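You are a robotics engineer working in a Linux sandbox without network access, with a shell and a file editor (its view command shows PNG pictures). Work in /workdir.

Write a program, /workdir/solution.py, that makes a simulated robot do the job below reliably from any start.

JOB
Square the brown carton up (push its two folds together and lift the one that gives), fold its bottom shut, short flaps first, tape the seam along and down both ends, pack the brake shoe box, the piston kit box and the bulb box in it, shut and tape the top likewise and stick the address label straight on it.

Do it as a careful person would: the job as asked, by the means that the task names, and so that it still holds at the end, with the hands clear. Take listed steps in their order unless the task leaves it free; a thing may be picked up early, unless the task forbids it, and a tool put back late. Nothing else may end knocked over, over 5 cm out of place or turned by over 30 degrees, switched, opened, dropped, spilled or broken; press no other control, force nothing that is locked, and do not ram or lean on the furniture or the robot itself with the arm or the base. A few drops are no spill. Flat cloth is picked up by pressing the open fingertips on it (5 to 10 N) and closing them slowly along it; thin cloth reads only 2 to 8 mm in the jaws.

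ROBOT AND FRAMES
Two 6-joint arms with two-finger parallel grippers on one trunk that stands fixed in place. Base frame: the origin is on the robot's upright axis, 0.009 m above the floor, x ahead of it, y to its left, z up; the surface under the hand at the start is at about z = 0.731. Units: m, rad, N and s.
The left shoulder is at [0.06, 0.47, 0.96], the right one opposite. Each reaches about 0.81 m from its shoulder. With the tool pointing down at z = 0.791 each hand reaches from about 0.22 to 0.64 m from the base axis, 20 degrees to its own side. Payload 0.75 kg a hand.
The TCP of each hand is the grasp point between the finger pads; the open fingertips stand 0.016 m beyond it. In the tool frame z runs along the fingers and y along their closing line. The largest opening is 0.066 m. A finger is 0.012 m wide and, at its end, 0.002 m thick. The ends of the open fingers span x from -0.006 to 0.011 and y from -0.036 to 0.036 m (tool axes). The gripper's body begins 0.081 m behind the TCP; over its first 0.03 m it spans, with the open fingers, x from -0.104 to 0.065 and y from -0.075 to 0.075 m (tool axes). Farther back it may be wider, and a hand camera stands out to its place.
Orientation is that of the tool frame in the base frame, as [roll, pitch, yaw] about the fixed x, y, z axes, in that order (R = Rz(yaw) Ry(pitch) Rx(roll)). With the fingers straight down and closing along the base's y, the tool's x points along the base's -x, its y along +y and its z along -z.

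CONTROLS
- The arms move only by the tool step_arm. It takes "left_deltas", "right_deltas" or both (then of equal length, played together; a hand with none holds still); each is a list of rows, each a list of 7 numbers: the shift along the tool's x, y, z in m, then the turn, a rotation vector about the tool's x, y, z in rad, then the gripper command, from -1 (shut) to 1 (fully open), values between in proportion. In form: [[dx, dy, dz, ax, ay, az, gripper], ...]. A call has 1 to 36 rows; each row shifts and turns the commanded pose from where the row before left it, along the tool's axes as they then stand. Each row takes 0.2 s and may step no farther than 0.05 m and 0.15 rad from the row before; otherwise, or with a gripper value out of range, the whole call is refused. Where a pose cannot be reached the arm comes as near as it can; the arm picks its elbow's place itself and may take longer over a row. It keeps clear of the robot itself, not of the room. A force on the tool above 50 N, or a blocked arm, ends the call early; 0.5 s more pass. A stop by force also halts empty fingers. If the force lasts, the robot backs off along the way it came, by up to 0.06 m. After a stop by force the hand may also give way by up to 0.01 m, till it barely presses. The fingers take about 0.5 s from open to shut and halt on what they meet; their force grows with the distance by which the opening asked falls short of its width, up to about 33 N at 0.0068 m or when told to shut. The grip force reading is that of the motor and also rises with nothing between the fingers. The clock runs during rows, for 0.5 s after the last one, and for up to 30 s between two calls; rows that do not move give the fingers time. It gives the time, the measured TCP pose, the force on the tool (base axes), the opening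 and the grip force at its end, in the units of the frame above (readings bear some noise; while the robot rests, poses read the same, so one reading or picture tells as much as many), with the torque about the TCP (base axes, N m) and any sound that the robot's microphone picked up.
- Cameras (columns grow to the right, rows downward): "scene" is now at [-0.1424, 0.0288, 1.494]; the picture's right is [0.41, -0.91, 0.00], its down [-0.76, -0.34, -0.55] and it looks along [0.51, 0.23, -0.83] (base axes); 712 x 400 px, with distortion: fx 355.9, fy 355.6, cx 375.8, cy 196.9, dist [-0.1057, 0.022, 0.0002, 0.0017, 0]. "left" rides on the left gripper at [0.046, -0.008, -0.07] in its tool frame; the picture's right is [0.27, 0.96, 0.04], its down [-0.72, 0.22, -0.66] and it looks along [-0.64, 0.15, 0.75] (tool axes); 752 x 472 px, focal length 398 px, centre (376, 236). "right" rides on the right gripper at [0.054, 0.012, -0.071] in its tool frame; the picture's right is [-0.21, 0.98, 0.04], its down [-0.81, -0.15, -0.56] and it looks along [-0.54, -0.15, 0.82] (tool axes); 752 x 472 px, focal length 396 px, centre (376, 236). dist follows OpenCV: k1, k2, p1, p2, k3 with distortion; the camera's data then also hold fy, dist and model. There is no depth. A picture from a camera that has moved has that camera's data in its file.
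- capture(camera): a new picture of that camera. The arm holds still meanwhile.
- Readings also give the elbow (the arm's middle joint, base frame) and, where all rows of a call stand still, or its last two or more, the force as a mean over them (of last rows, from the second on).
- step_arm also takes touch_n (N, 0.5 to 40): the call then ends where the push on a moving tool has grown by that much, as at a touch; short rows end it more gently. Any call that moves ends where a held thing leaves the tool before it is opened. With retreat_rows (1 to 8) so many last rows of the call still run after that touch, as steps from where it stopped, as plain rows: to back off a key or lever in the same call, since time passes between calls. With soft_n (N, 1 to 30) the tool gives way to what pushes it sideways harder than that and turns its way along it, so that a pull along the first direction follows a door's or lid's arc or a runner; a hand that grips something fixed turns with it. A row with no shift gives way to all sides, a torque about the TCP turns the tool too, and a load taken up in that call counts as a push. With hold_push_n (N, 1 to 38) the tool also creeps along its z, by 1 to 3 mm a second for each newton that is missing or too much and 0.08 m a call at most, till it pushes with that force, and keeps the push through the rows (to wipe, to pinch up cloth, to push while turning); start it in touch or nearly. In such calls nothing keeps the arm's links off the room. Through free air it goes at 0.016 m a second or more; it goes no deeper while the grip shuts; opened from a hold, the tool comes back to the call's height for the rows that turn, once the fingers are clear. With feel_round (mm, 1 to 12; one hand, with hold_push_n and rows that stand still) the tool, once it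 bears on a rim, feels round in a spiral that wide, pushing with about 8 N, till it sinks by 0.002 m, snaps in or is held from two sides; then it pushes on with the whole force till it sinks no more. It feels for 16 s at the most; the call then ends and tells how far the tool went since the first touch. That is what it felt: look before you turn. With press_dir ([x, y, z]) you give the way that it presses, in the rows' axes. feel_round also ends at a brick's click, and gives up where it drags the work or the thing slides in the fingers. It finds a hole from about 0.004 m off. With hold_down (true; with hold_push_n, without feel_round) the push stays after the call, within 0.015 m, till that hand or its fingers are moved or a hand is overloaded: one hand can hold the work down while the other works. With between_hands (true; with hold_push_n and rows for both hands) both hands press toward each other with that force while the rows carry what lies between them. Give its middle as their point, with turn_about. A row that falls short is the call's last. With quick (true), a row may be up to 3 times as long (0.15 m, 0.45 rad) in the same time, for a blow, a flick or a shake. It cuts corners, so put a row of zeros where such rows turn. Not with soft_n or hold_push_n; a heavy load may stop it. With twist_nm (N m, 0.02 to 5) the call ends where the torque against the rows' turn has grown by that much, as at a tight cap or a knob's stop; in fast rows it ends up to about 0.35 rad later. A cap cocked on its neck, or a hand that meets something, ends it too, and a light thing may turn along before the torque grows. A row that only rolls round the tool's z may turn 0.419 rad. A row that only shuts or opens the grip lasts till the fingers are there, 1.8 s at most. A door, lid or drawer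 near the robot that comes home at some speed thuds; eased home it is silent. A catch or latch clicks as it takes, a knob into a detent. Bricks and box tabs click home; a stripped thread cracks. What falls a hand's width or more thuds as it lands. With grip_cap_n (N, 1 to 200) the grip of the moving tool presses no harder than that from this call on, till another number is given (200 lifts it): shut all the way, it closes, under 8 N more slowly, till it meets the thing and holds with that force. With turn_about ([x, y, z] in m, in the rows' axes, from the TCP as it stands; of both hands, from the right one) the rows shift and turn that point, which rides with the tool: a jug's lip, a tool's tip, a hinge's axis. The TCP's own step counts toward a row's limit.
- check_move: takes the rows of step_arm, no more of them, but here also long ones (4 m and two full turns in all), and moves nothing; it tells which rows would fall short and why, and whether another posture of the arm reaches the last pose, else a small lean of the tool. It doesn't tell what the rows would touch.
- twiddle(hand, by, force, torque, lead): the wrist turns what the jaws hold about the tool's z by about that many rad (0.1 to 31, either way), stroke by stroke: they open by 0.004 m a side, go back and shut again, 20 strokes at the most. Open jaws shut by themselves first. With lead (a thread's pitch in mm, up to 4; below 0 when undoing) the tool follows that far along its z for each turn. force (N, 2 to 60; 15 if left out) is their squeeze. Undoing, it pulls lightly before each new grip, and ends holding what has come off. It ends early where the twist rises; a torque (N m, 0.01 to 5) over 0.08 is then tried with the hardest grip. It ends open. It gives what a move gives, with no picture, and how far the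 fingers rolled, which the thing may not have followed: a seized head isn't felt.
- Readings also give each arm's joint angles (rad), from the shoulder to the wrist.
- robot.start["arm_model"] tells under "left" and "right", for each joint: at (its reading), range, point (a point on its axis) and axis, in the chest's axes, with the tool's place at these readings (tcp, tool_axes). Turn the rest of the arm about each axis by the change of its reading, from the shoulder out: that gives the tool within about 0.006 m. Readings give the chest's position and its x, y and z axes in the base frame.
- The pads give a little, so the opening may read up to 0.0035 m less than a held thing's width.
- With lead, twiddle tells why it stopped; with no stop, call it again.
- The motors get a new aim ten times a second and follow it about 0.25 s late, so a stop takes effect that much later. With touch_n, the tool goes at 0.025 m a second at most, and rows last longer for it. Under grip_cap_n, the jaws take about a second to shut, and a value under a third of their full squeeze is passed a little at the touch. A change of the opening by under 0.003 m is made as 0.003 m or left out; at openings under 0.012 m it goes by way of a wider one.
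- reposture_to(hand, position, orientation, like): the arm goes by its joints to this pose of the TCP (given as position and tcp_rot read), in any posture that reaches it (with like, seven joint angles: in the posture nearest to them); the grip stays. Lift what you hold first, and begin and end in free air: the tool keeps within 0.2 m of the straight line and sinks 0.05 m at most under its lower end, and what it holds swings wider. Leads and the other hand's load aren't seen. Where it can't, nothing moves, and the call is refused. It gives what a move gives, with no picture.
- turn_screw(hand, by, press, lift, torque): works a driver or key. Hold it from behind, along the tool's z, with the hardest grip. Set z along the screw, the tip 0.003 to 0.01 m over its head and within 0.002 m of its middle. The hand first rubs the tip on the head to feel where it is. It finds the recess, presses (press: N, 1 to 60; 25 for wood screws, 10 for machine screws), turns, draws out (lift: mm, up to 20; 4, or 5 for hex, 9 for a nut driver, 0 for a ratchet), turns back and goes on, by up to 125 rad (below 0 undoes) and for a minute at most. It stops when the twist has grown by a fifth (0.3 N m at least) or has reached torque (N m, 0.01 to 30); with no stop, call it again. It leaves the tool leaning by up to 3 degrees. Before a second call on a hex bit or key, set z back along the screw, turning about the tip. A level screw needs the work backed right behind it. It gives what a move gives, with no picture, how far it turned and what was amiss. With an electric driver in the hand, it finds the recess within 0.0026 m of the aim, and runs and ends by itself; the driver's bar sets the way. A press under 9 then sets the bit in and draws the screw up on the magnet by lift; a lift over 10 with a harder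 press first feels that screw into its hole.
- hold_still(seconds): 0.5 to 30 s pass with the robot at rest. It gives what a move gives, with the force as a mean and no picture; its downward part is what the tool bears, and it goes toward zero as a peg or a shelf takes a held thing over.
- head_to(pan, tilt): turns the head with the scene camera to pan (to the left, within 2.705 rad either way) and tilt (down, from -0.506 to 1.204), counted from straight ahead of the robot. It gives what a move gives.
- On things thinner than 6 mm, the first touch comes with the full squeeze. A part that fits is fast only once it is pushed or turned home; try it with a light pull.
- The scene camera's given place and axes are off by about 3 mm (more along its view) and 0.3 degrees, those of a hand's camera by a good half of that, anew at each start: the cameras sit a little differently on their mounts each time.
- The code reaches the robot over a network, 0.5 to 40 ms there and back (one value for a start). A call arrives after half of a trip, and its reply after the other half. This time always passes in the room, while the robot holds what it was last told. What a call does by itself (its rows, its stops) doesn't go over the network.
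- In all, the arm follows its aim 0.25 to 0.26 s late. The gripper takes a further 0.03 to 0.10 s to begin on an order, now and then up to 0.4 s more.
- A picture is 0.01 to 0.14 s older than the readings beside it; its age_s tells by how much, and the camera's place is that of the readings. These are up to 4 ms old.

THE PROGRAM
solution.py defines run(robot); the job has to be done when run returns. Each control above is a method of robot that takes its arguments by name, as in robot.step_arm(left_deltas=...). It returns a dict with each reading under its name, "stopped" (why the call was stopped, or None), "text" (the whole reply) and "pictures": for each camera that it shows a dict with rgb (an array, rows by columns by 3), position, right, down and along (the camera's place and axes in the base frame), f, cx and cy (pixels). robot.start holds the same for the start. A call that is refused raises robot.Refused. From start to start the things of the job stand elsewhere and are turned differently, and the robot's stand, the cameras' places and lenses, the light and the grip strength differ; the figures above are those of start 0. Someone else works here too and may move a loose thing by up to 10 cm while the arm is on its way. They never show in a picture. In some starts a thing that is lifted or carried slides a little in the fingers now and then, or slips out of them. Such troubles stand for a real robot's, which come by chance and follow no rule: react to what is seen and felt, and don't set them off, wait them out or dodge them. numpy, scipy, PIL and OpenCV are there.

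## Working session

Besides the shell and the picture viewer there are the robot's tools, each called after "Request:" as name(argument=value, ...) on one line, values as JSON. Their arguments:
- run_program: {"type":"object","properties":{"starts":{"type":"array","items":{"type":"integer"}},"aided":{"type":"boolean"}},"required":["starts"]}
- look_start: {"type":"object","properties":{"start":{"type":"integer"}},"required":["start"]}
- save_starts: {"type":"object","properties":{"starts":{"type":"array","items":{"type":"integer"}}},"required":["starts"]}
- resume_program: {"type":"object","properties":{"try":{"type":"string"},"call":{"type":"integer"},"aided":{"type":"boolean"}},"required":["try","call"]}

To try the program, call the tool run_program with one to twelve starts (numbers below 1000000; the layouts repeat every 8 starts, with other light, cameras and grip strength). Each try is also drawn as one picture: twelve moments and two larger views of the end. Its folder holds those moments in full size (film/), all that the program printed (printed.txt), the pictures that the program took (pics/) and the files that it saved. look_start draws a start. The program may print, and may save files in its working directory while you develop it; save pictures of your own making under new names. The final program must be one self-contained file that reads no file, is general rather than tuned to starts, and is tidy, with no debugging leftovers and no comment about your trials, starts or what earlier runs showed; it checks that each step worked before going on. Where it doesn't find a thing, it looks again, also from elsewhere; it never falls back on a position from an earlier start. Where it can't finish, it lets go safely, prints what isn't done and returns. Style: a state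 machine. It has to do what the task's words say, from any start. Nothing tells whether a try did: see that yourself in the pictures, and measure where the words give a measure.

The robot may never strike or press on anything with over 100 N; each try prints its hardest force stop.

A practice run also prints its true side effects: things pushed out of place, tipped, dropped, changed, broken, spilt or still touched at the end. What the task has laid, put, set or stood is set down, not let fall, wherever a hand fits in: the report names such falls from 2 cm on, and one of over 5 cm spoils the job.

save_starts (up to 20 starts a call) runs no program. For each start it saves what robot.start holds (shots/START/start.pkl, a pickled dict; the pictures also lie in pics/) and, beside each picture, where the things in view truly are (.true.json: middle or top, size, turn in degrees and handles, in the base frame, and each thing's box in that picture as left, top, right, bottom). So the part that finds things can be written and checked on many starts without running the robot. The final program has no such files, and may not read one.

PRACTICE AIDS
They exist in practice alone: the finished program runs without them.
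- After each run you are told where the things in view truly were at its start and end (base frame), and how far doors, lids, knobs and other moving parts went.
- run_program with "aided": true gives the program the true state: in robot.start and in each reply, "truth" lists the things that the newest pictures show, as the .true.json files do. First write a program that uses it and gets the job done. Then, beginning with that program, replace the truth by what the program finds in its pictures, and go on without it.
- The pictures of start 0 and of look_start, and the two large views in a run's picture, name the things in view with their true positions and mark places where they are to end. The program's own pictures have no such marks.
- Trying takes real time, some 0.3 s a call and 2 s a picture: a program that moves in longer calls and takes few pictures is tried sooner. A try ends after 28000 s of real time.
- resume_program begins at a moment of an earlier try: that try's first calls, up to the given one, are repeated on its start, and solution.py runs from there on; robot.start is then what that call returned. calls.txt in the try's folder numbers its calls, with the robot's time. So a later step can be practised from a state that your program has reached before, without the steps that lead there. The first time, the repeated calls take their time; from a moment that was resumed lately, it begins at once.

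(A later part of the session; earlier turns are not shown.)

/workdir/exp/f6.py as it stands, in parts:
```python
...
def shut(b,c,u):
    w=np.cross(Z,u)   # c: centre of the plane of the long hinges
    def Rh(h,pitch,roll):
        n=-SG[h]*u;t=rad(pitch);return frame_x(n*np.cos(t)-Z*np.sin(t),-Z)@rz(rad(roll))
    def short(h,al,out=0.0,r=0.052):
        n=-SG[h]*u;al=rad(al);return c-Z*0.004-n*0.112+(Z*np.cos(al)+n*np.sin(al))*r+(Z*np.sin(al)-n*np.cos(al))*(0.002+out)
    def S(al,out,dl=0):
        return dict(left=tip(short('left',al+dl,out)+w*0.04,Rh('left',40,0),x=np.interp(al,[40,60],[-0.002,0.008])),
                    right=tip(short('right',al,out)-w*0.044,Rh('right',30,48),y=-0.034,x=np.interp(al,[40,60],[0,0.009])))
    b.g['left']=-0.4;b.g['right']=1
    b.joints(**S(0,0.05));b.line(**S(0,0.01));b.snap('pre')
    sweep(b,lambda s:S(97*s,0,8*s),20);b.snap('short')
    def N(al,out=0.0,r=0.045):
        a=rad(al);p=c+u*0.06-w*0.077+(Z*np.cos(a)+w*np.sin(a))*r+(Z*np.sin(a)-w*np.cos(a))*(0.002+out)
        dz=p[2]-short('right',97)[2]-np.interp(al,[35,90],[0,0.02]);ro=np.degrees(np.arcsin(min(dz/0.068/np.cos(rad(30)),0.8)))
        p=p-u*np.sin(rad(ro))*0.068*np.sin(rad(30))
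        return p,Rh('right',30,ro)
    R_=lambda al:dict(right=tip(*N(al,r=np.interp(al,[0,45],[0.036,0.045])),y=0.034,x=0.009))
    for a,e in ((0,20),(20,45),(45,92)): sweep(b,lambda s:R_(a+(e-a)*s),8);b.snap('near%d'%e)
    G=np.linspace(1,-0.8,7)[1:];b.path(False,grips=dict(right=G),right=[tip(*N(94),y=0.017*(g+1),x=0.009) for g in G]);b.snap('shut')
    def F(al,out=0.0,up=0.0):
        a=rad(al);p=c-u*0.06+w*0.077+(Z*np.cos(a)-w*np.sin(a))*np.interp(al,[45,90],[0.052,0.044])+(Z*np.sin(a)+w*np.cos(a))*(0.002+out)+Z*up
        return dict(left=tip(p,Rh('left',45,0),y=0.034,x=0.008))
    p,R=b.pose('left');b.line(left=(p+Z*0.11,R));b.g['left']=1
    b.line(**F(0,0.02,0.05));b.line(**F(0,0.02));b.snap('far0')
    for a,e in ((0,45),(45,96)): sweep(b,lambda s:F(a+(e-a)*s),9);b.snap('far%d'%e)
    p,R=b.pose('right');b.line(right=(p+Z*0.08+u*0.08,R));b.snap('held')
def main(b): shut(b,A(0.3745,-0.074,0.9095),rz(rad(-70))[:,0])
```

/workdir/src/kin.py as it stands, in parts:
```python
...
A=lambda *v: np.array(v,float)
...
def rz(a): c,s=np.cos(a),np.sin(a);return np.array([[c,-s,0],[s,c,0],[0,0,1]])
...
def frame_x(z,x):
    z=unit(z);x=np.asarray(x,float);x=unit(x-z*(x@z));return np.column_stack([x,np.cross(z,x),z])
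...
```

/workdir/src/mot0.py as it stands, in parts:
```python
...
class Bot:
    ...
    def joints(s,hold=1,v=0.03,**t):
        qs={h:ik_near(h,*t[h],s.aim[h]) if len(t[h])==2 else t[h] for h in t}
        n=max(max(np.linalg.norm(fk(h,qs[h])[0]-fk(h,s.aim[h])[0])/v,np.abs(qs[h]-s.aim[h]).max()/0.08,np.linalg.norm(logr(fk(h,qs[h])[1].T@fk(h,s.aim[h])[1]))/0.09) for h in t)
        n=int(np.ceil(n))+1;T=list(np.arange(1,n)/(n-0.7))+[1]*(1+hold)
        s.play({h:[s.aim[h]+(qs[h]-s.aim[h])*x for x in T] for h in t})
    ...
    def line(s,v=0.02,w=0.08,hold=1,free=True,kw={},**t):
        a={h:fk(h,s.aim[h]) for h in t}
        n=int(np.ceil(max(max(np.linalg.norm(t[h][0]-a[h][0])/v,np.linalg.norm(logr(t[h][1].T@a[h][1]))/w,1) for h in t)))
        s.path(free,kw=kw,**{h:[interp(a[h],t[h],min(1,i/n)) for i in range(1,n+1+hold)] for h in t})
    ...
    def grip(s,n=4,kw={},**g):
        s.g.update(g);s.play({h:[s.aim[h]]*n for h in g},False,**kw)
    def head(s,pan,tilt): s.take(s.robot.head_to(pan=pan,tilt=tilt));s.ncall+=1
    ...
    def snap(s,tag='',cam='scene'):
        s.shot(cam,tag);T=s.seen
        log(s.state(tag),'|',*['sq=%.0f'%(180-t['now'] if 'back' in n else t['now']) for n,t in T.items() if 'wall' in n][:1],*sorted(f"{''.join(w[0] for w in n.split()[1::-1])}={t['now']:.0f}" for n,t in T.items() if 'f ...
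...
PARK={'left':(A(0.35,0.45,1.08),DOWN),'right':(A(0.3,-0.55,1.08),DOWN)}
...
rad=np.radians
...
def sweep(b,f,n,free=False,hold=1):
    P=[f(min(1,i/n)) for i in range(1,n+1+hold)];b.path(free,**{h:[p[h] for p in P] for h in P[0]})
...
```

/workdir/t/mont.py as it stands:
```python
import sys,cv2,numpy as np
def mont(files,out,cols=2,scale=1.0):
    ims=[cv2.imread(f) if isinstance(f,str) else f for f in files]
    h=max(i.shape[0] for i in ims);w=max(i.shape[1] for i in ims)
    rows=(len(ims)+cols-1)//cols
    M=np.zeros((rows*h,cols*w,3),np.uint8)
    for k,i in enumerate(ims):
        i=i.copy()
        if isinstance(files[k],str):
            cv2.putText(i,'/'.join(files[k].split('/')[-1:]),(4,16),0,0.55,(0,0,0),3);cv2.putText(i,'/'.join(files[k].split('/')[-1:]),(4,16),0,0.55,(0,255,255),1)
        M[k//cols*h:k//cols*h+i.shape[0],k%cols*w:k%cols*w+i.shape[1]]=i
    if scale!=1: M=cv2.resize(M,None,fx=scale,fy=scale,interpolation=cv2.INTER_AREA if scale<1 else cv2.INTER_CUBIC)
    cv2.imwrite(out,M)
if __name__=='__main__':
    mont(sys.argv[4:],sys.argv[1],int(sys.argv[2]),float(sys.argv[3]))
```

```bash
cd /workdir && ./mk exp/f6.py && cat t/v.py t/dry.py t/lib.py && cat exp/f1.py exp/f2.py
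```

```text
# view shots of the newest (or given) run: v.py [run] sel crop scale cols
import sys,glob,pickle,os,cv2,numpy as np,argparse
sys.path.insert(0,'/workdir/t')
from mont import mont
ap=argparse.ArgumentParser();ap.add_argument('-r');ap.add_argument('-i');ap.add_argument('-c');ap.add_argument('-s',type=float,default=1);ap.add_argument('-n',type=int,default=3);ap.add_argument('-l',action='store_true');ap.add_argument('-cam')
a=ap.parse_args()
run=sorted(glob.glob('/workdir/runs/*'+(a.r or '')+'*'),key=os.path.getmtime)[-1]
if a.l and os.path.exists(run+'/log.txt'): print(open(run+'/log.txt').read())
L=list(enumerate(pickle.load(open(run+'/log.pkl','rb'))))
if a.cam: L=[l for l in L if l[1]['cam'] in a.cam]
if a.i: L=eval(f'L[{a.i}]') if ':' in a.i else [L[int(i)] for i in a.i.split(',')]
ims=[];size=None
for k,l in L:
    im=l['pic']['rgb'];im=(cv2.imdecode(im,1) if im.ndim==1 else im)[...,::-1].copy()
    if a.c:
        x,y,w,h=map(int,a.c.split(','))
        if l['cam']=='scene': im=im[y:y+h,x:x+w]
        size=(int(w*a.s),int(h*a.s))
    s=a.s if size is None else min(size[0]/im.shape[1],size[1]/im.shape[0])
    im=cv2.resize(im,None,fx=s,fy=s,interpolation=cv2.INTER_CUBIC if s>1 else cv2.INTER_AREA)
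    for c,t in(((0,0,0),3),((0,255,255),1)): cv2.putText(im,f"{k} c{l.get('n')} {l['tag']}",(3,14),0,0.45,c,t)
    ims.append(im)
mont(ims,'/workdir/t/a.png',a.n)
# offline kinematic dry run of solution.py: dry.py START | dry.py run_dir shot_index
import sys,os,json,pickle,glob
ns={};exec(compile(open('/workdir/solution.py').read(),'/workdir/solution.py','exec'),ns);exec(open('/workdir/src/kin.py').read())
class Mock:
    class Refused(Exception): pass
    def __init__(s,a):
        if len(a)==1:
            s.start=pickle.load(open(f'/workdir/shots/{a[0]}/start.pkl','rb'))
            s.truth=[t for f in glob.glob(f'/workdir/shots/{a[0]}/pics/*.true.json') for t in json.load(open(f))['things']]
        else:
            run=sorted(glob.glob('/workdir/runs/'+a[0]+'*'))[-1];l=pickle.load(open(run+'/log.pkl','rb'))[int(a[1])]
            s.start=dict(l['r']);s.truth=l['truth'];s.start['pictures']=pickle.load(open('/workdir/shots/0/start.pkl','rb'))['pictures']
        s.start['truth']=s.truth;s.q={h:np.delete(s.start[h+'_joint angles'],2) for h in SH};s.g={h:s.start[h+'_gripper_width'] for h in SH};s.n=0
    def rep(s):
        r=dict(s.start);s.n+=1;r['stopped']=None
        for h in SH: r[h+'_joint angles']=list(np.insert(s.q[h],2,0));r[h+'_gripper_width']=s.g[h]
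        return r
    def step_arm(s,**k):
        for h in SH:
            p,R=fk(h,s.q[h]);rows=k.get(h+'_deltas',[]);assert len(rows)<=36
            for i,r in enumerate(rows):
                if np.linalg.norm(r[:3])>0.05 or np.linalg.norm(r[3:6])>0.15: print('call',s.n+1,h,'row too long',i,np.round(r,3))
                p=p+R@r[:3];R=R@rv(r[3:6]);q=min((ik(h,p,R,f) for f in(0,1)),key=lambda q:np.abs(q-s.q[h]).sum())
                if (q<QLO).any() or (q>QHI).any() or np.abs(q-s.q[h]).max()>0.35: print('call',s.n+1,h,'limit/jump',i,q)
                s.q[h]=q;s.g[h]=0.033*(r[6]+1)
        return s.rep()
    def __getattr__(s,n): return lambda **k:s.rep()
os.makedirs('/tmp/dry',exist_ok=True);os.chdir('/tmp/dry')
if os.path.exists('log.txt'): os.remove('log.txt')
m=Mock(sys.argv[1:]);ns['run'](m);print('dry done',m.n)
exec(open('/workdir/src/kin.py').read());exec(open('/workdir/src/vis0.py').read());exec(open('/workdir/src/mot0.py').read())
import sys,glob;sys.path.insert(0,'/workdir/t')
from mont import mont
def load(r): return pickle.load(open(sorted(glob.glob(f'/workdir/runs/{r}*'))[-1]+'/log.pkl','rb'))
def truecam(l,s=0):
    h=l['cam'];c=dict(l['pic'])
    if h=='scene': return c
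    q=np.delete(l['r'][h+'_joint angles'],2);p0,R0=fk(h,q);p1,R1=fk(h,l['q'][h]);D=R1@R0.T
    c['position']=p1+D@(c['position']-p0)
    for k in('right','down','along'): c[k]=D@c[k]
    return c
START=3
def main(b):
    b.head(0,0.95);b.g['left']=b.g['right']=0.6;zt=0.7327
    o=A(0.428,0.043,zt);u=rz(rad(-86.8))[:,0]
    def L(z,d,t=20): t=rad(t);return tip(o-u*(0.11+d)+Z*z,frame_x(u*np.sin(t)-Z*np.cos(t),-u),x=-0.004)
    def Rr(z,d,t=25): t=rad(t);return tip(o+u*(0.26+d)+Z*z,frame_x(-u*np.sin(t)-Z*np.cos(t),u),x=-0.002)
    b.joints(left=L(0.06,0.01),right=Rr(0.06,0.012))
    b.line(left=L(0.02,0.008),right=Rr(0.025,0.008),v=0.01)
    b.line(left=L(0.002,0.006),right=Rr(0.011,0.006),v=0.005);b.fine(right=Rr(0.011,0.006));dz=0;z=0.011
    for d in (-0.004,-0.012,-0.02,-0.03,-0.04,-0.048):
        b.line(right=Rr(z+dz,d),v=0.005,free=False);dz+=0.7*(Rr(z,d)[0]-b.pose('right')[0])[2]
    b.line(right=Rr(0.045,-0.048),v=0.005,free=False);b.snap('up')
    o=o-u*0.01
    sh=lambda th:np.interp(th,[24,70],[0,0.09])
    def RR(th):
        r=0.15-np.interp(th,[12,24,60,80,95,120],[0.036,0.014,0.004,0.002,0.004,0.002])
        return Rr(0.004+r*np.sin(rad(th))+np.interp(th,[12,50],[0.02,0.0]),sh(th)+r*np.cos(rad(th))-0.15,np.interp(th,[20,60,90,135],[25,30,25,15]))
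    def LL(th):
        z=np.interp(th,[12,24,50,96],[0.002,0.009,0.009,0.03])
        return L(z,-sh(th)+np.interp(th,[12,24,50,80,96],[-0.004,0,0.003,0.002,0.008]),np.interp(th,[40,96],[20,56]))
    def arc(a,c):
        T=np.linspace(a,c,int(abs(c-a)/2)+1)[1:]
        b.path(False,right=[RR(th) for th in T],**({'left':[LL(th) for th in T]} if c<100 else {}));b.snap(str(c))
    arc(12,24);arc(24,50);arc(50,75);arc(75,96)
    b.line(left=L(0.05,-0.05,56),v=0.01);b.line(left=L(0.2,0.14,40));b.snap('left out')
    arc(96,120);arc(120,145)
    p,R=b.pose('right');b.line(right=(p+Z*0.09+u*0.05,R),v=0.008,hold=8);b.snap('rel')
START=3
WATCH=['left wall','right wall','brown carton']
def main(b):
    b.g['left']=b.g['right']=0.3;zt=0.7327
    c=A(0.4445-0.012,-0.03,zt+0.079+0.03);W=A(0.38,-0.07,zt+0.012)+rz(rad(20))[:,0]*0.03
    def C(*a):
        P=clamp(*a);e=rv(rz(rad(a[1]))[:,0]*rad(a[2]))@Z;P['right']=(P['right'][0]+e*0.005,P['right'][1]);return P
    b.joints(**C(c+Z*0.15,-88,0,15,0.08));b.line(**C(c,-88,0,15,0.025));b.line(**C(c,-88,0,15,0.008));b.snap('pre')
    for d in (-0.008,):
        b.line(**C(c,-88,0,15,d),v=0.003,free=False);b.snap(str(d))
    S=[(c,-88,0,15,-0.008),(c+A(-0.03,0,0.095),-88,0,15,-0.008),(W+Z*0.174,-70,-90,10,-0.008),(W+Z*0.1265,-70,-90,10,-0.008),(W+Z*0.1265,-70,-90,10,0.02)]
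    for a,e,n in zip(S,S[1:],(8,20,8,8)):
        sweep(b,lambda s:C(*mix(a,e,s)),n);b.snap()
        if b.T['back wall']['centre'][2]<0.95 and a is S[0]: break
```

Request:
resume_program(try="030_start3", call=44, aided=true)

```text
start 3: the program ran to its end; ended at 104 s after 23 calls; force stops 0; side effects: pa carton left bottom is still touched; pa carton front bottom is still touched; picture: runs/033_start3/film.png
truly, at the start (base frame, m): brown carton middle [0.428, 0.043, 0.735], turned -87.0 degrees; brake shoe box middle [0.302, 0.265, 0.755], turned -77.0 degrees; brown carton inside top [0.383, 0.041, 0.811], turned -87.0 degrees; piston kit box middle [0.388, 0.317, 0.757], turned -77.0 degrees; bulb box middle [0.465, 0.276, 0.753], turned -92.0 degrees; address label middle [0.573, 0.283, 0.808], turned -82.0 degrees; label feeder middle [0.598, 0.287, 0.77], turned -82.0 degrees; brown carton left bottom flap middle [0.341, 0.074, 0.741], turned to 0.0 degrees (shut 90.0, open 0.0); brown carton front bottom flap middle [0.339, 0.038, 0.735], turned to 0.0 degrees (shut 90.0, open 0.0); brown carton back bottom flap middle [0.348, -0.111, 0.744], turned to 0.0 degrees (shut 90.0, open 0.0); brown carton left wall middle [0.426, 0.078, 0.741], turned to 2.0 degrees (shut 90.0, open 0.0); brown carton back wall middle [0.436, -0.106, 0.744], turned to 178.0 degrees (shut 90.0, open 0.0); brown carton left top flap middle [0.511, 0.083, 0.741], turned to 0.0 degrees (shut 90.0, open 0.0); brown carton front top flap middle [0.517, 0.048, 0.735], turned to 0.0 degrees (shut 90.0, open 0.0); brown carton back top flap middle [0.525, -0.101, 0.744], turned to 0.0 degrees (shut 90.0, open 0.0)
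truly, at the end (base frame, m): brown carton middle [0.328, -0.048, 0.859], turned -52.0 degrees; brake shoe box middle [0.302, 0.265, 0.755], turned -77.0 degrees; brown carton inside top [0.388, 0.0, 0.904], turned -52.0 degrees; piston kit box middle [0.388, 0.317, 0.757], turned -77.0 degrees; bulb box middle [0.465, 0.276, 0.753], turned -92.0 degrees; address label middle [0.573, 0.283, 0.808], turned -82.0 degrees; brown carton front bottom flap middle [0.326, -0.049, 0.948], turned to -3.6 degrees (shut 90.0, open 0.0); brown carton left bottom flap middle [0.336, 0.045, 0.944], turned to 6.6 degrees (shut 90.0, open 0.0); brown carton back bottom flap middle [0.48, -0.03, 0.948], turned to 0.7 degrees (shut 90.0, open 0.0); brown carton left wall middle [0.336, 0.05, 0.859], turned to 57.6 degrees (shut 90.0, open 0.0); brown carton right bottom flap middle [0.473, -0.127, 0.944], turned to -0.5 degrees (shut 90.0, open 0.0); brown carton back wall middle [0.48, -0.03, 0.859], turned to 122.4 degrees (shut 90.0, open 0.0); brown carton right wall middle [0.473, -0.127, 0.859], turned to 57.6 degrees (shut 90.0, open 0.0); brown carton front top flap middle [0.331, -0.045, 0.77], turned to 6.2 degrees (shut 90.0, open 0.0); brown carton left top flap middle [0.336, 0.05, 0.774], turned to -0.9 degrees (shut 90.0, open 0.0); brown carton back top flap middle [0.483, -0.028, 0.771], turned to -4.4 degrees (shut 90.0, open 0.0)
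truly, parts that move: brown carton left bottom flap turns from 90 (shut) to 0 (open) degrees: 0 at the start, 0 to 6.6 on the way, 6.6 at the end; brown carton front bottom flap turns from 90 (shut) to 0 (open) degrees: 0 at the start, -3.8 to 0.3 on the way, -3.6 at the end; brown carton back bottom flap turns from 90 (shut) to 0 (open) degrees: 0 at the start, -0.4 to 0.7 on the way, 0.7 at the end; brown carton left wall turns from 90 (shut) to 0 (open) degrees: 2 at the start, 2 to 90 on the way, 57.6 at the end; brown carton back wall turns from 90 (shut) to 0 (open) degrees: 178 at the start, 90 to 178 on the way, 122.4 at the end; brown carton left top flap turns from 90 (shut) to 0 (open) degrees: 0 at the start, -0.9 to 0 on the way, -0.9 at the end; brown carton front top flap turns from 90 (shut) to 0 (open) degrees: 0 at the start, -2.7 to 6.2 on the way, 6.2 at the end; brown carton back top flap turns from 90 (shut) to 0 (open) degrees: 0 at the start, -4.4 to 1.6 on the way, -4.4 at the end
```

```bash
cd /workdir && python3 t/v.py -l -c 230,60,360,240 -n 3 -s 1.3 -i=0,1,2,4,6,9
```

```text
3 pre l(364,68,965) e(-1,0,-2) F(-7,7,0) w20 r(356,-214,986) e(1,1,-1) F(10,1,-2) w66 | sq=90 tb=2 bro[0.302,-0.1,0.859]-70.0/90
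5 short l(392,2,929) e(3,-2,18) F(-1,6,16) w20 r(338,-151,940) e(0,-1,4) F(0,-2,6) w66 | sq=32 bf=-2 bl=4 br=2 bro[0.312,-0.045,0.859]-64.0/90
7 near20 r(355,-141,939) e(-4,0,2) F(-12,-5,0) w66 | sq=28 bf=-3 bl=5 br=2 tf=-3 bro[0.321,-0.041,0.859]-60.0/90
9 near45 r(378,-135,938) e(-3,0,1) F(-11,-4,0) w66 | sq=21 bf=-4 bl=5 br=2 tf=-3 bro[0.331,-0.035,0.859]-53.0/90
11 near92 r(397,-143,932) e(-3,0,0) F(2,2,2) w66 | sq=16 bf=-4 bl=5 br=1 tf=-2 bro[0.339,-0.029,0.859]-48.0/90
13 shut r(371,-157,924) e(-1,-1,-1) F(10,4,-3) w6 | sq=16 bf=-4 bl=4 br=1 tf=-2 bro[0.339,-0.029,0.859]-48.0/90
17 far0 l(415,7,994) e(2,-2,16) F(0,-1,12) w65 | sq=56 br=1 tf=1 bro[0.337,-0.04,0.861]-50.0/91
19 far45 l(365,-8,969) e(6,2,4) F(8,-6,11) w66 | sq=58 bl=2 tf=4 bro[0.331,-0.045,0.859]-52.0/90
21 far96 l(363,-17,969) e(12,-4,45) F(3,0,33) w66 | sq=58 bf=-4 bl=6 tf=6 bro[0.328,-0.048,0.859]-52.0/90
23 held r(396,-233,1005) e(-2,-1,1) F(1,2,-5) w6 | sq=58 bf=-4 bl=7 tb=-4 tf=6 bro[0.328,-0.048,0.859]-52.0/90
```

View /workdir/t/a.png

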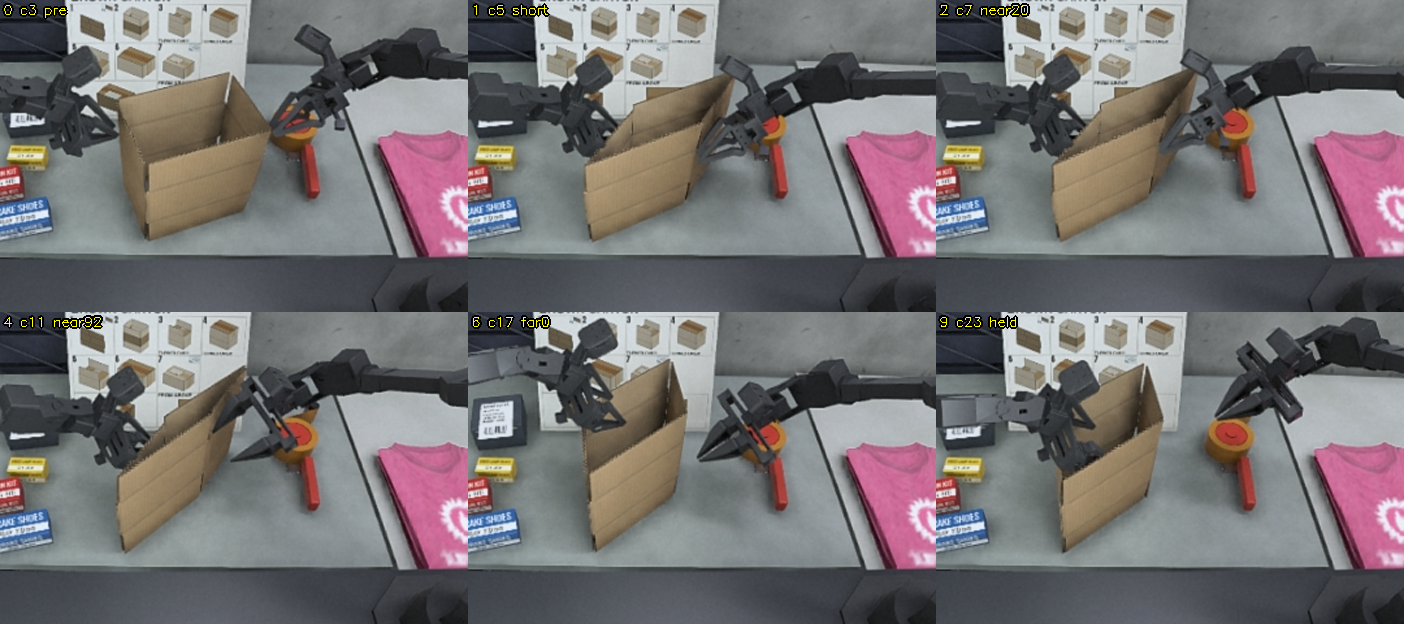

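```bash
cd /workdir && cat exp/f4.py exp/f5.py; cat runs/031*/log.txt runs/032*/log.txt; python3 t/v.py -r 032 -c 230,60,360,240 -n 4 -s 1.0
```

```text
START=3
WATCH=['brown carton']
def main(b):
    b.g['left']=b.g['right']=0.0;zt=0.7327
    c=A(0.3745,-0.074,0.859);u=rz(rad(-70))[:,0]
    def F(al,r,t,out=0.0):
        P={};al=rad(al);t=rad(t)
        for h in SH:
            n=-SG[h]*u;e=Z*np.cos(al)+n*np.sin(al);m=Z*np.sin(al)-n*np.cos(al)
            P[h]=tip(c+Z*0.0465-n*0.112+e*r+m*(0.002+out),frame_x(n*np.sin(t)-Z*np.cos(t),-n),x=np.interp(al+t,rad([80,100]),[-0.002,0.01]))
        return P
    b.line(**F(0,0.055,55,0.04));b.line(**F(0,0.055,55,0.01));b.snap('pre')
    S=[(0,0.055,55),(45,0.05,45),(90,0.04,35),(130,0.035,30)]
    for a,e in zip(S,S[1:]): sweep(b,lambda s:F(*mix(a,e,s)),9);b.snap(str(e[0]))
    b.line(**F(90,0.02,30,0.03),v=0.01);b.line(**F(90,-0.02,30,0.12));b.snap('rel')
START=3
WATCH=['brown carton']
def main(b):
    b.g['left']=b.g['right']=-1;zt=0.7327
    c=A(0.3725,-0.0755,0.859);u=rz(rad(-69.5))[:,0];w=np.cross(Z,u)
    def F(al,r,t,out=0.0,up=0):
        P={};al=rad(al);t=rad(t)
        for h in SH:
            n=SG[h]*w;e=Z*np.cos(al)+n*np.sin(al);m=Z*np.sin(al)-n*np.cos(al)
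            P[h]=tip(c+Z*(0.0505+up)-n*0.077+e*r+m*(0.004+out)+SG[h]*u*0.025,frame_x(n*np.sin(t)-Z*np.cos(t)-SG[h]*u*1.1,SG[h]*u),x=0.01)
        return P
    b.line(**F(0,0.055,10,0.03,0.06));b.line(**F(0,0.055,10,0.025));b.snap('pre')
    S=[(0,0.055,10),(12,0.055,10),(25,0.055,10),(45,0.055,10),(70,0.05,10),(90,0.045,10)]
    for a,e in zip(S,S[1:]):
        sweep(b,lambda s:F(*mix(a,e,s)),6);b.snap(str(e[0]))
        if b.r['stopped']: return
    b.line(**F(45,0.045,10,0.02),v=0.005);b.line(**F(45,0.045,10,0.02,0.08));b.snap('rel')
3 pre l(327,56,966) e(0,0,-2) F(-6,8,1) w33 r(423,-204,968) e(1,0,0) F(11,2,-2) w33 | sq=90 bro[0.302,-0.1,0.859]-70.0/90
5 45 l(345,11,954) e(0,4,-2) F(-8,13,-1) w33 r(410,-163,958) e(6,-8,2) F(1,-6,-4) w33 | sq=89 bl=45 br=38 bro[0.301,-0.1,0.859]-70.0/90
7 90 l(351,-7,933) e(1,-2,7) F(-4,8,3) w33 r(403,-143,936) e(4,-1,9) F(-8,-7,3) w33 | sq=89 bl=80 br=77 tb=2 bro[0.302,-0.101,0.859]-70.0/90
9 130 l(348,-5,920) e(2,-9,17) F(9,-12,14) w33 r(401,-144,919) e(-2,9,16) F(4,5,20) w33 | sq=89 bl=101 br=100 tf=2 bro[0.3,-0.101,0.859]-69.0/90
12 rel l(327,50,1048) e(-2,0,2) F(-1,0,-6) w33 r(420,-197,1045) e(1,0,-1) F(0,1,-5) w33 | sq=89 bl=53 br=52 tf=2 bro[0.3,-0.101,0.859]-69.0/90
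3 pre l(466,-10,985) e(2,-1,2) F(2,-1,4) w0 r(281,-142,983) e(0,0,0) F(0,0,4) w0 | sq=89 bl=53 br=52 tf=2 bro[0.3,-0.101,0.859]-69.0/90
5 12 l(445,-10,978) e(15,12,-4) F(16,-4,0) w0 r(311,-130,984) e(-4,0,2) F(-15,-9,2) w0 | sq=90 bb=4 bf=4 bl=53 br=52 tb=1 bro[0.302,-0.103,0.859]-64.0/90
7 25 l(449,-4,979) e(30,22,0) F(22,2,3) w0 r(319,-126,984) e(-7,-1,6) F(-23,-19,7) w0 | sq=90 bb=4 bf=4 bl=53 br=52 tb=4 tf=-3 bro[0.308,-0.101,0.859]-62.0/90
9 45 l(457,7,979) e(54,39,10) F(29,9,6) w0 r(335,-119,983) e(-7,0,14) F(-26,-24,15) w0 | sq=90 bb=4 bf=4 bl=53 br=52 tb=12 tf=-10 bro[0.322,-0.097,0.858]-60.0/90
STOP stopped in row 7 (left hand): the arm was blocked (hand on something outside); the commanded pose is now the measured one
11 70 l(469,14,977) e(75,49,28) F(0,1,1) w0 r(344,-114,980) e(-7,2,32) F(-3,-2,2) w0 | sq=90 bb=4 bf=4 bl=53 br=52 tb=17 tf=-4 bro[0.33,-0.092,0.86]-59.0/91
```

View /workdir/t/a.png

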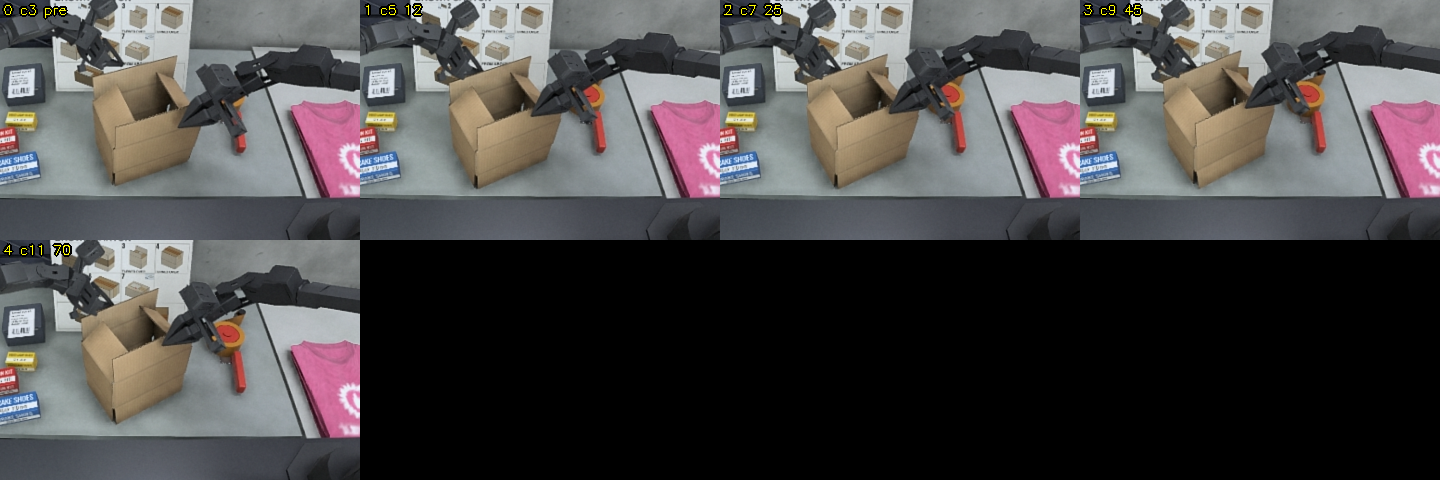

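```bash
cd /workdir && tail -1 runs/031*/calls.txt && python3 - <<'E'
s=open('exp/f6.py').read()
s=s.replace("b.joints(**S(0,0.05));b.line(**S(0,0.01));b.snap('pre')","b.joints(**S(20,0.06));b.line(**S(45,0.01));b.snap('pre')")
s=s.replace("sweep(b,lambda s:S(97*s,0,8*s),20)","sweep(b,lambda s:S(45+52*s,0,8*s),12)")
s=s.replace("A(0.3745,-0.074,0.9095),rz(rad(-70))","A(0.3725,-0.0755,0.9095),rz(rad(-69.5))")
open('exp/f6.py','w').write(s)
E
./mk exp/f6.py; python3 t/dry.py 031 -1
```

```text
56 88.4 s capture
dry done 23
```

Request:
resume_program(try="031_start3", call=56, aided=true)

```text
start 3: the program ran to its end; ended at 119 s after 23 calls; force stops 0; side effects: pa carton left bottom is still touched; picture: runs/034_start3/film.png
truly, at the start (base frame, m): brown carton middle [0.428, 0.043, 0.735], turned -87.0 degrees; brake shoe box middle [0.302, 0.265, 0.755], turned -77.0 degrees; brown carton inside top [0.383, 0.041, 0.811], turned -87.0 degrees; piston kit box middle [0.388, 0.317, 0.757], turned -77.0 degrees; bulb box middle [0.465, 0.276, 0.753], turned -92.0 degrees; address label middle [0.573, 0.283, 0.808], turned -82.0 degrees; label feeder middle [0.598, 0.287, 0.77], turned -82.0 degrees; brown carton left bottom flap middle [0.341, 0.074, 0.741], turned to 0.0 degrees (shut 90.0, open 0.0); brown carton front bottom flap middle [0.339, 0.038, 0.735], turned to 0.0 degrees (shut 90.0, open 0.0); brown carton back bottom flap middle [0.348, -0.111, 0.744], turned to 0.0 degrees (shut 90.0, open 0.0); brown carton left wall middle [0.426, 0.078, 0.741], turned to 2.0 degrees (shut 90.0, open 0.0); brown carton back wall middle [0.436, -0.106, 0.744], turned to 178.0 degrees (shut 90.0, open 0.0); brown carton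 left top flap middle [0.511, 0.083, 0.741], turned to 0.0 degrees (shut 90.0, open 0.0); brown carton front top flap middle [0.517, 0.048, 0.735], turned to 0.0 degrees (shut 90.0, open 0.0); brown carton back top flap middle [0.525, -0.101, 0.744], turned to 0.0 degrees (shut 90.0, open 0.0)
truly, at the end (base frame, m): brown carton middle [0.341, -0.129, 0.868], turned -61.0 degrees; brake shoe box middle [0.302, 0.265, 0.755], turned -77.0 degrees; brown carton inside top [0.406, -0.088, 0.912], turned -61.0 degrees; piston kit box middle [0.388, 0.317, 0.757], turned -77.0 degrees; bulb box middle [0.465, 0.276, 0.753], turned -92.0 degrees; address label middle [0.573, 0.283, 0.808], turned -82.0 degrees; brown carton left bottom flap middle [0.37, -0.025, 0.901], turned to 100.7 degrees (shut 90.0, open 0.0); brown carton left wall middle [0.354, 0.005, 0.858], turned to 88.8 degrees (shut 90.0, open 0.0); brown carton right bottom flap middle [0.446, -0.158, 0.944], turned to 52.1 degrees (shut 90.0, open 0.0); brown carton front bottom flap middle [0.337, -0.123, 0.956], turned to -1.5 degrees (shut 90.0, open 0.0); brown carton back bottom flap middle [0.474, -0.049, 0.956], turned to -1.0 degrees (shut 90.0, open 0.0); brown carton back wall middle [0.476, -0.056, 0.867], turned to 91.2 degrees (shut 90.0, open 0.0); brown carton left top flap middle [0.357, -0.002, 0.774], turned to 0.2 degrees (shut 90.0, open 0.0); brown carton right wall middle [0.463, -0.19, 0.877], turned to 88.8 degrees (shut 90.0, open 0.0); brown carton front top flap middle [0.345, -0.135, 0.779], turned to 1.7 degrees (shut 90.0, open 0.0); brown carton back top flap middle [0.476, -0.065, 0.779], turned to 6.0 degrees (shut 90.0, open 0.0)
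truly, parts that move: brown carton left bottom flap turns from 90 (shut) to 0 (open) degrees: 0 at the start, 0 to 101.4 on the way, 100.7 at the end; brown carton front bottom flap turns from 90 (shut) to 0 (open) degrees: 0 at the start, -7.7 to 13.1 on the way, -1.5 at the end; brown carton back bottom flap turns from 90 (shut) to 0 (open) degrees: 0 at the start, -4.9 to 0.1 on the way, -1 at the end; brown carton left wall turns from 90 (shut) to 0 (open) degrees: 2 at the start, 2 to 90.6 on the way, 88.8 at the end; brown carton back wall turns from 90 (shut) to 0 (open) degrees: 178 at the start, 89.4 to 178 on the way, 91.2 at the end; brown carton left top flap turns from 90 (shut) to 0 (open) degrees: 0 at the start, -0.2 to 0.2 on the way, 0.2 at the end; brown carton front top flap turns from 90 (shut) to 0 (open) degrees: 0 at the start, -11.6 to 3.1 on the way, 1.7 at the end; brown carton back top flap turns from 90 (shut) to 0 (open) degrees: 0 at the start, 0 to 14.1 on the way, 6 at the end
```

```bash
cd /workdir && python3 t/v.py -l -c 230,60,360,240 -n 3 -s 1.3 -i=0,1,2,3,4,5,6,7,9
```

```text
3 pre l(377,29,958) e(0,0,-3) F(-7,8,0) w20 r(340,-178,983) e(-1,-1,1) F(1,-1,4) w66 | sq=89 bl=53 br=52 tf=2 bro[0.3,-0.101,0.859]-69.0/90
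5 short l(395,3,935) e(9,0,24) F(-3,11,17) w20 r(343,-152,952) e(7,-1,16) F(1,-8,19) w65 | sq=87 bb=-2 bf=-2 bl=80 br=79 tb=5 tf=-2 bro[0.307,-0.095,0.859]-70.0/90
7 near20 r(358,-145,950) e(1,-3,13) F(-17,-17,15) w65 | sq=87 bb=-2 bl=81 br=82 tb=14 tf=-12 bro[0.319,-0.091,0.858]-70.0/90
9 near45 r(375,-135,946) e(-4,2,8) F(-14,-8,9) w66 | sq=89 bb=-1 bf=13 bl=82 br=86 tf=-8 bro[0.318,-0.095,0.859]-70.0/90
11 near92 r(385,-133,944) e(-12,11,13) F(-10,0,15) w66 | sq=91 bb=-1 bf=8 bl=97 br=76 tf=-2 bro[0.33,-0.096,0.859]-70.0/92
13 shut r(372,-155,927) e(1,2,2) F(8,5,0) w7 | sq=87 bb=-1 bf=-8 bl=101 br=80 tb=6 tf=3 bro[0.342,-0.1,0.859]-62.0/90
17 far0 l(411,6,986) e(1,-2,7) F(-1,-1,7) w66 | sq=87 bb=-5 bf=-8 bl=101 br=80 tb=6 tf=3 bro[0.341,-0.1,0.859]-62.0/90
19 far45 l(356,-10,953) e(0,2,-11) F(3,-3,0) w66 | sq=87 bf=-7 bl=101 br=80 tb=6 tf=2 bro[0.342,-0.1,0.859]-62.0/90
21 far96 l(351,-12,920) e(2,2,-3) F(2,0,5) w66 | sq=87 bf=-7 bl=101 br=80 tb=6 bro[0.341,-0.101,0.859]-61.0/89
23 held r(400,-229,1005) e(0,1,-2) F(0,1,-6) w7 | sq=89 bf=-2 bl=101 br=52 tb=6 tf=2 bro[0.341,-0.129,0.868]-61.0/90
```

View /workdir/t/a.png

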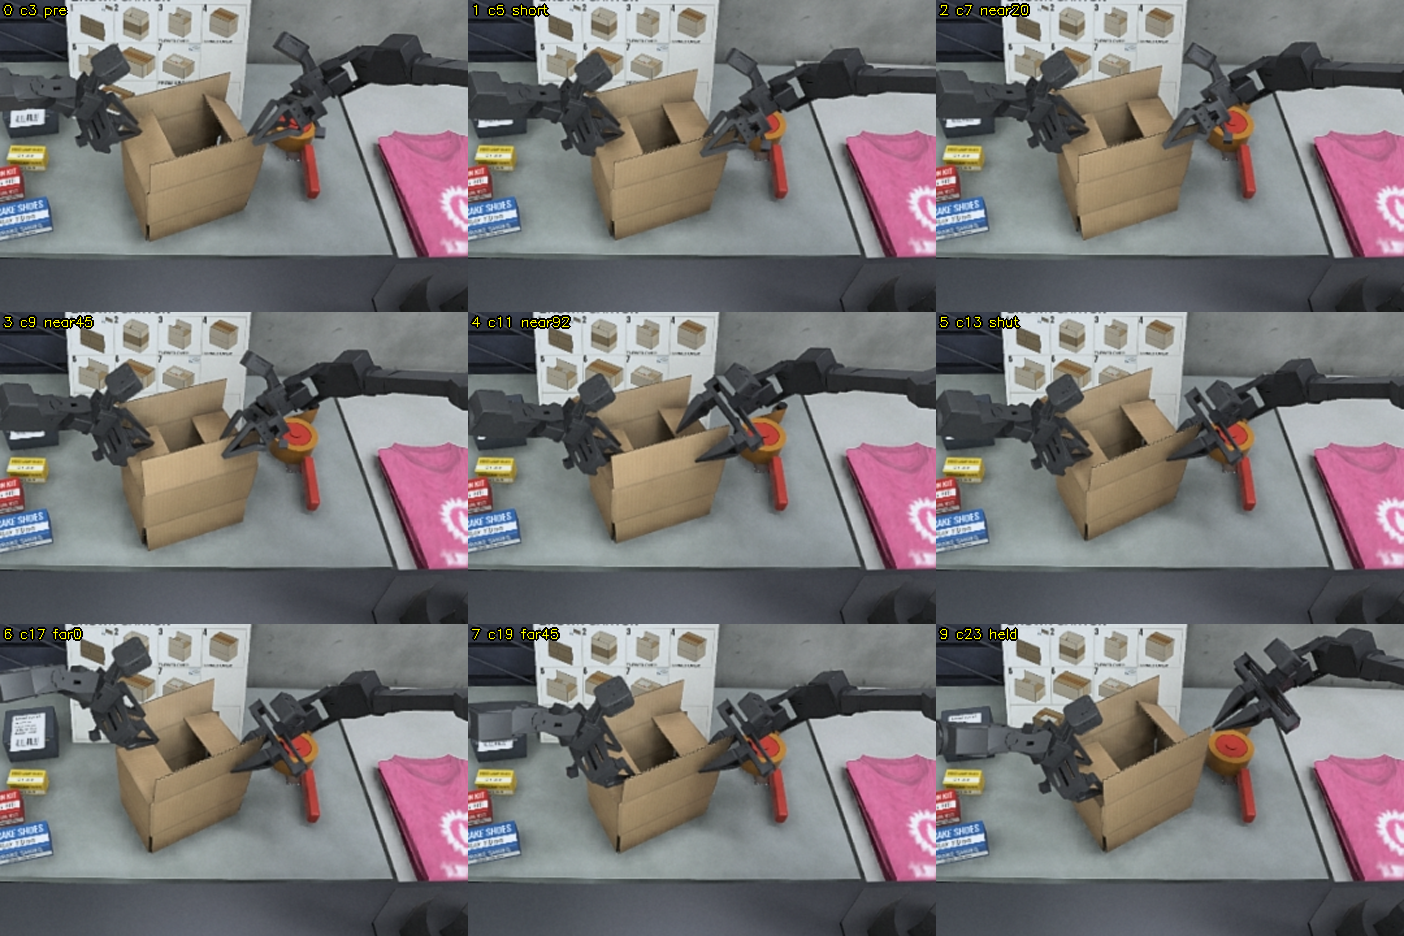

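```bash
cd /workdir && cat > exp/h1.py <<'E'
START=3
WATCH=[]
def main(b):
    b.head(0,0.95);b.joints(**PARK);b.snap('bg')
    v=A(0.58,0,-0.81);R0=frame_x(A(0,1,0),v)
    for a in range(-90,91,15):
        P=(A(0.10,0.07,1.16),R0@rz(rad(a)))
        b.joints(right=P,hold=3);b.snap(str(a))
    b.grip(right=-1);b.snap('shut90')
    b.joints(right=(P[0],R0),hold=3);b.snap('shut0')
E
./mk exp/h1.py; python3 t/dry.py 3; cat src/vis0.py
```

```text
call 5 right limit/jump 16 [ 1.1573 -0.0324  1.8915 -1.6371 -0.0139 -0.3215]
call 5 right limit/jump 17 [ 1.1857 -0.027   1.8923 -0.6482 -0.0372 -1.3404]
dry done 34
def cam_axes(c): return np.array([c['right'],c['down'],c['along']])
def project(c,P):
    X=(np.atleast_2d(P)-c['position'])@cam_axes(c).T
    z=np.maximum(X[:,2],1e-3);x,y=X[:,0]/z,X[:,1]/z
    if 'dist' in c:
        k1,k2,p1,p2,k3=c['dist'];r=np.minimum(x*x+y*y,3.0);k=1+r*(k1+r*(k2+r*k3))
        x,y=x*k+2*p1*x*y+p2*(r+2*x*x),y*k+p1*(r+2*y*y)+2*p2*x*y
    return np.c_[c['f']*x+c['cx'],c.get('fy',c['f'])*y+c['cy']]
def rays(c,uv):
    uv=np.atleast_2d(uv).astype(float)
    x0,y0=(uv[:,0]-c['cx'])/c['f'],(uv[:,1]-c['cy'])/c.get('fy',c['f']);x,y=x0,y0
    if 'dist' in c:
        k1,k2,p1,p2,k3=c['dist']
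        for _ in range(12):
            r=x*x+y*y;k=1+r*(k1+r*(k2+r*k3))
    return np.c_[x,y,np.ones(len(x))]@cam_axes(c)
def on_plane(c,uv,z):
    d=rays(c,uv);return c['position']+d*((z-c['position'][2])/d[:,2])[:,None]
from scipy.optimize import least_squares
from scipy.ndimage import map_coordinates
CUBE=np.array([[a,b,c] for a in(-1,1) for b in(-1,1) for c in(-1,1)],float)
def slab(o,R,lo,hi):
    lo,hi=np.array(lo,float),np.array(hi,float)
    return o+((lo+hi)/2+CUBE*(hi-lo)/2)@R.T
def outline(cam,parts,step=4.0):
    """samples on the outline of a union of convex parts: vertex pairs, weights, outward normals"""
    hulls=[];I=[];J=[];T=[];N=[];U=[];K=[];base=0
    for k,V in enumerate(parts):
        if ((V-cam['position'])@cam['along']).min()<0.01: base+=len(V);continue
        uv=project(cam,V);ix=cv2.convexHull(uv.astype(np.float32),returnPoints=False).ravel()
        a,b=uv[ix],uv[np.roll(ix,-1)];d=b-a;L=np.linalg.norm(d,axis=1)+1e-9;n=np.c_[d[:,1],-d[:,0]]/L[:,None]
        n*=np.sign(((a+b)/2-uv.mean(0))[L.argmax()]@n[L.argmax()])
        hulls.append((n[L>1e-3],(n*a).sum(1)[L>1e-3]))
        for e in np.nonzero(L>1.5)[0]:
            m=int(min(80,max(1,L[e]/step)));t=(np.arange(m)+.5)/m
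            I.append(np.full(m,base+ix[e]));J.append(np.full(m,base+ix[(e+1)%len(ix)]));T.append(t);N.append(np.tile(n[e],(m,1)))
        base+=len(V)
    if not I: return None
    I,J,T,N=map(np.concatenate,(I,J,T,N));V=np.vstack(parts);U=project(cam,V[I]+(V[J]-V[I])*T[:,None])
    H,W=cam['rgb'].shape[:2];ok=(U[:,0]>3)&(U[:,0]<W-4)&(U[:,1]>3)&(U[:,1]<H-4)
    for off in (0.4,2.5):
        for n,c in hulls: ok&=((U+N*off)@n.T-c).max(1)>0
    return I[ok],J[ok],T[ok],N[ok],U[ok]
def seek(img,blind,U,N,reach,contrast):
    s=np.arange(-reach-3,reach+3.01,0.5);P=U[:,None]+N[:,None]*s[None,:,None]
    xy=[P[...,1]-0.5,P[...,0]-0.5]
    v=map_coordinates(img,xy,order=1,mode='nearest');b=map_coordinates(blind,xy,order=0,cval=1)
    g=sum(v[:,6-k:len(s)-6-k]-v[:,6+k:len(s)-6+k] for k in (1,2,3,4))/4
    hid=sum(b[:,6+k:len(s)-6+k] for k in range(-6,7))>0
    d=s[6:-6];sc=np.where(hid,0,np.minimum(g,contrast*3)+0.2*g)*(1-0.4*(d/reach)**2)
    k=np.clip(sc.argmax(1),1,len(d)-2);r=np.arange(len(U))
    for _ in range(4): k=np.clip(k+(g[r,k+1]>g[r,k]).astype(int)-(g[r,k-1]>g[r,k]),1,len(d)-2)
    a,m,c=g[r,k-1],g[r,k],g[r,k+1]
    return d[k]+0.25*np.clip((a-c)/np.minimum(a-2*m+c,-1e-9),-1,1),(m>contrast)&~hid[r,k]
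CL,CW,CH,TH,FL=0.22,0.15,0.101,0.004,0.075
def carton_parts(o,R,sq,bot=(0,0,0,0),top=(0,0,0,0),g=(0.1265,0.1215,0.002,0.003)):
    """o: middle of front wall's inner face; R: x toward the right wall, y inward, z to the top. order front,right,back,left"""
    w=A(np.cos(sq),np.sin(sq),0)*CW;a=A(-CL/2,0,0);b=-a;C=[a,b,b+w,a+w];out=[]
    for i in range(4):
        p,q=C[i],C[(i+1)%4];n=np.linalg.norm(q-p);x=(q-p)/n;M=R@np.column_stack([x,A(-x[1],x[0],0),A(0,0,1)]);p=o+R@p
        hh=CH/2-TH*(i%2);out.append(slab(p,M,(0,-TH,-hh),(n,0,hh)))
        for s,ang in((-1,bot[i]),(1,top[i])):
            out.append(slab(p+M[:,2]*s*hh-M[:,1]*TH/2,M@rx(-s*ang),(g[2+i%2],-TH/2,0),(n-g[2+i%2],TH/2,s*(g[i%2]-hh))))
    return out
```

Request:
run_program(starts=[3], aided=true)

```text
start 3: the program ran to its end; ended at 54 s after 34 calls; force stops 0; side effects: none; picture: runs/035_start3/film.png
truly, at the start (base frame, m): brown carton middle [0.428, 0.043, 0.735], turned -87.0 degrees; brake shoe box middle [0.302, 0.265, 0.755], turned -77.0 degrees; brown carton inside top [0.383, 0.041, 0.811], turned -87.0 degrees; piston kit box middle [0.388, 0.317, 0.757], turned -77.0 degrees; bulb box middle [0.465, 0.276, 0.753], turned -92.0 degrees; address label middle [0.573, 0.283, 0.808], turned -82.0 degrees; label feeder middle [0.598, 0.287, 0.77], turned -82.0 degrees; brown carton left bottom flap middle [0.341, 0.074, 0.741], turned to 0.0 degrees (shut 90.0, open 0.0); brown carton front bottom flap middle [0.339, 0.038, 0.735], turned to 0.0 degrees (shut 90.0, open 0.0); brown carton back bottom flap middle [0.348, -0.111, 0.744], turned to 0.0 degrees (shut 90.0, open 0.0); brown carton left wall middle [0.426, 0.078, 0.741], turned to 2.0 degrees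 (shut 90.0, open 0.0); brown carton back wall middle [0.436, -0.106, 0.744], turned to 178.0 degrees (shut 90.0, open 0.0); brown carton left top flap middle [0.511, 0.083, 0.741], turned to 0.0 degrees (shut 90.0, open 0.0); brown carton front top flap middle [0.517, 0.048, 0.735], turned to 0.0 degrees (shut 90.0, open 0.0); brown carton back top flap middle [0.525, -0.101, 0.744], turned to 0.0 degrees (shut 90.0, open 0.0)
truly, at the end (base frame, m): brown carton middle [0.428, 0.043, 0.735], turned -87.0 degrees; brake shoe box middle [0.302, 0.265, 0.755], turned -77.0 degrees; piston kit box middle [0.388, 0.317, 0.757], turned -77.0 degrees; bulb box middle [0.465, 0.276, 0.753], turned -92.0 degrees; address label middle [0.573, 0.283, 0.808], turned -82.0 degrees; label feeder middle [0.598, 0.287, 0.77], turned -82.0 degrees
truly, parts that move: brown carton left bottom flap turns from 90 (shut) to 0 (open) degrees: 0 at the start, 0 to 0 on the way, 0 at the end; brown carton front bottom flap turns from 90 (shut) to 0 (open) degrees: 0 at the start, 0 to 0 on the way, 0 at the end; brown carton back bottom flap turns from 90 (shut) to 0 (open) degrees: 0 at the start, 0 to 0 on the way, 0 at the end; brown carton left wall turns from 90 (shut) to 0 (open) degrees: 2 at the start, 2 to 2 on the way, 2 at the end; brown carton back wall turns from 90 (shut) to 0 (open) degrees: 178 at the start, 178 to 178 on the way, 178 at the end; brown carton left top flap turns from 90 (shut) to 0 (open) degrees: 0 at the start, 0 to 0 on the way, 0 at the end; brown carton front top flap turns from 90 (shut) to 0 (open) degrees: 0 at the start, 0 to 0 on the way, 0 at the end; brown carton back top flap turns from 90 (shut) to 0 (open) degrees: 0 at the start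, 0 to 0 on the way, 0 at the end
```

```bash
cd /workdir && python3 t/v.py -c 250,50,330,300 -n 3 -s 1.5 -i=1,4,7,10,13,15
```

```text
(no output)
```

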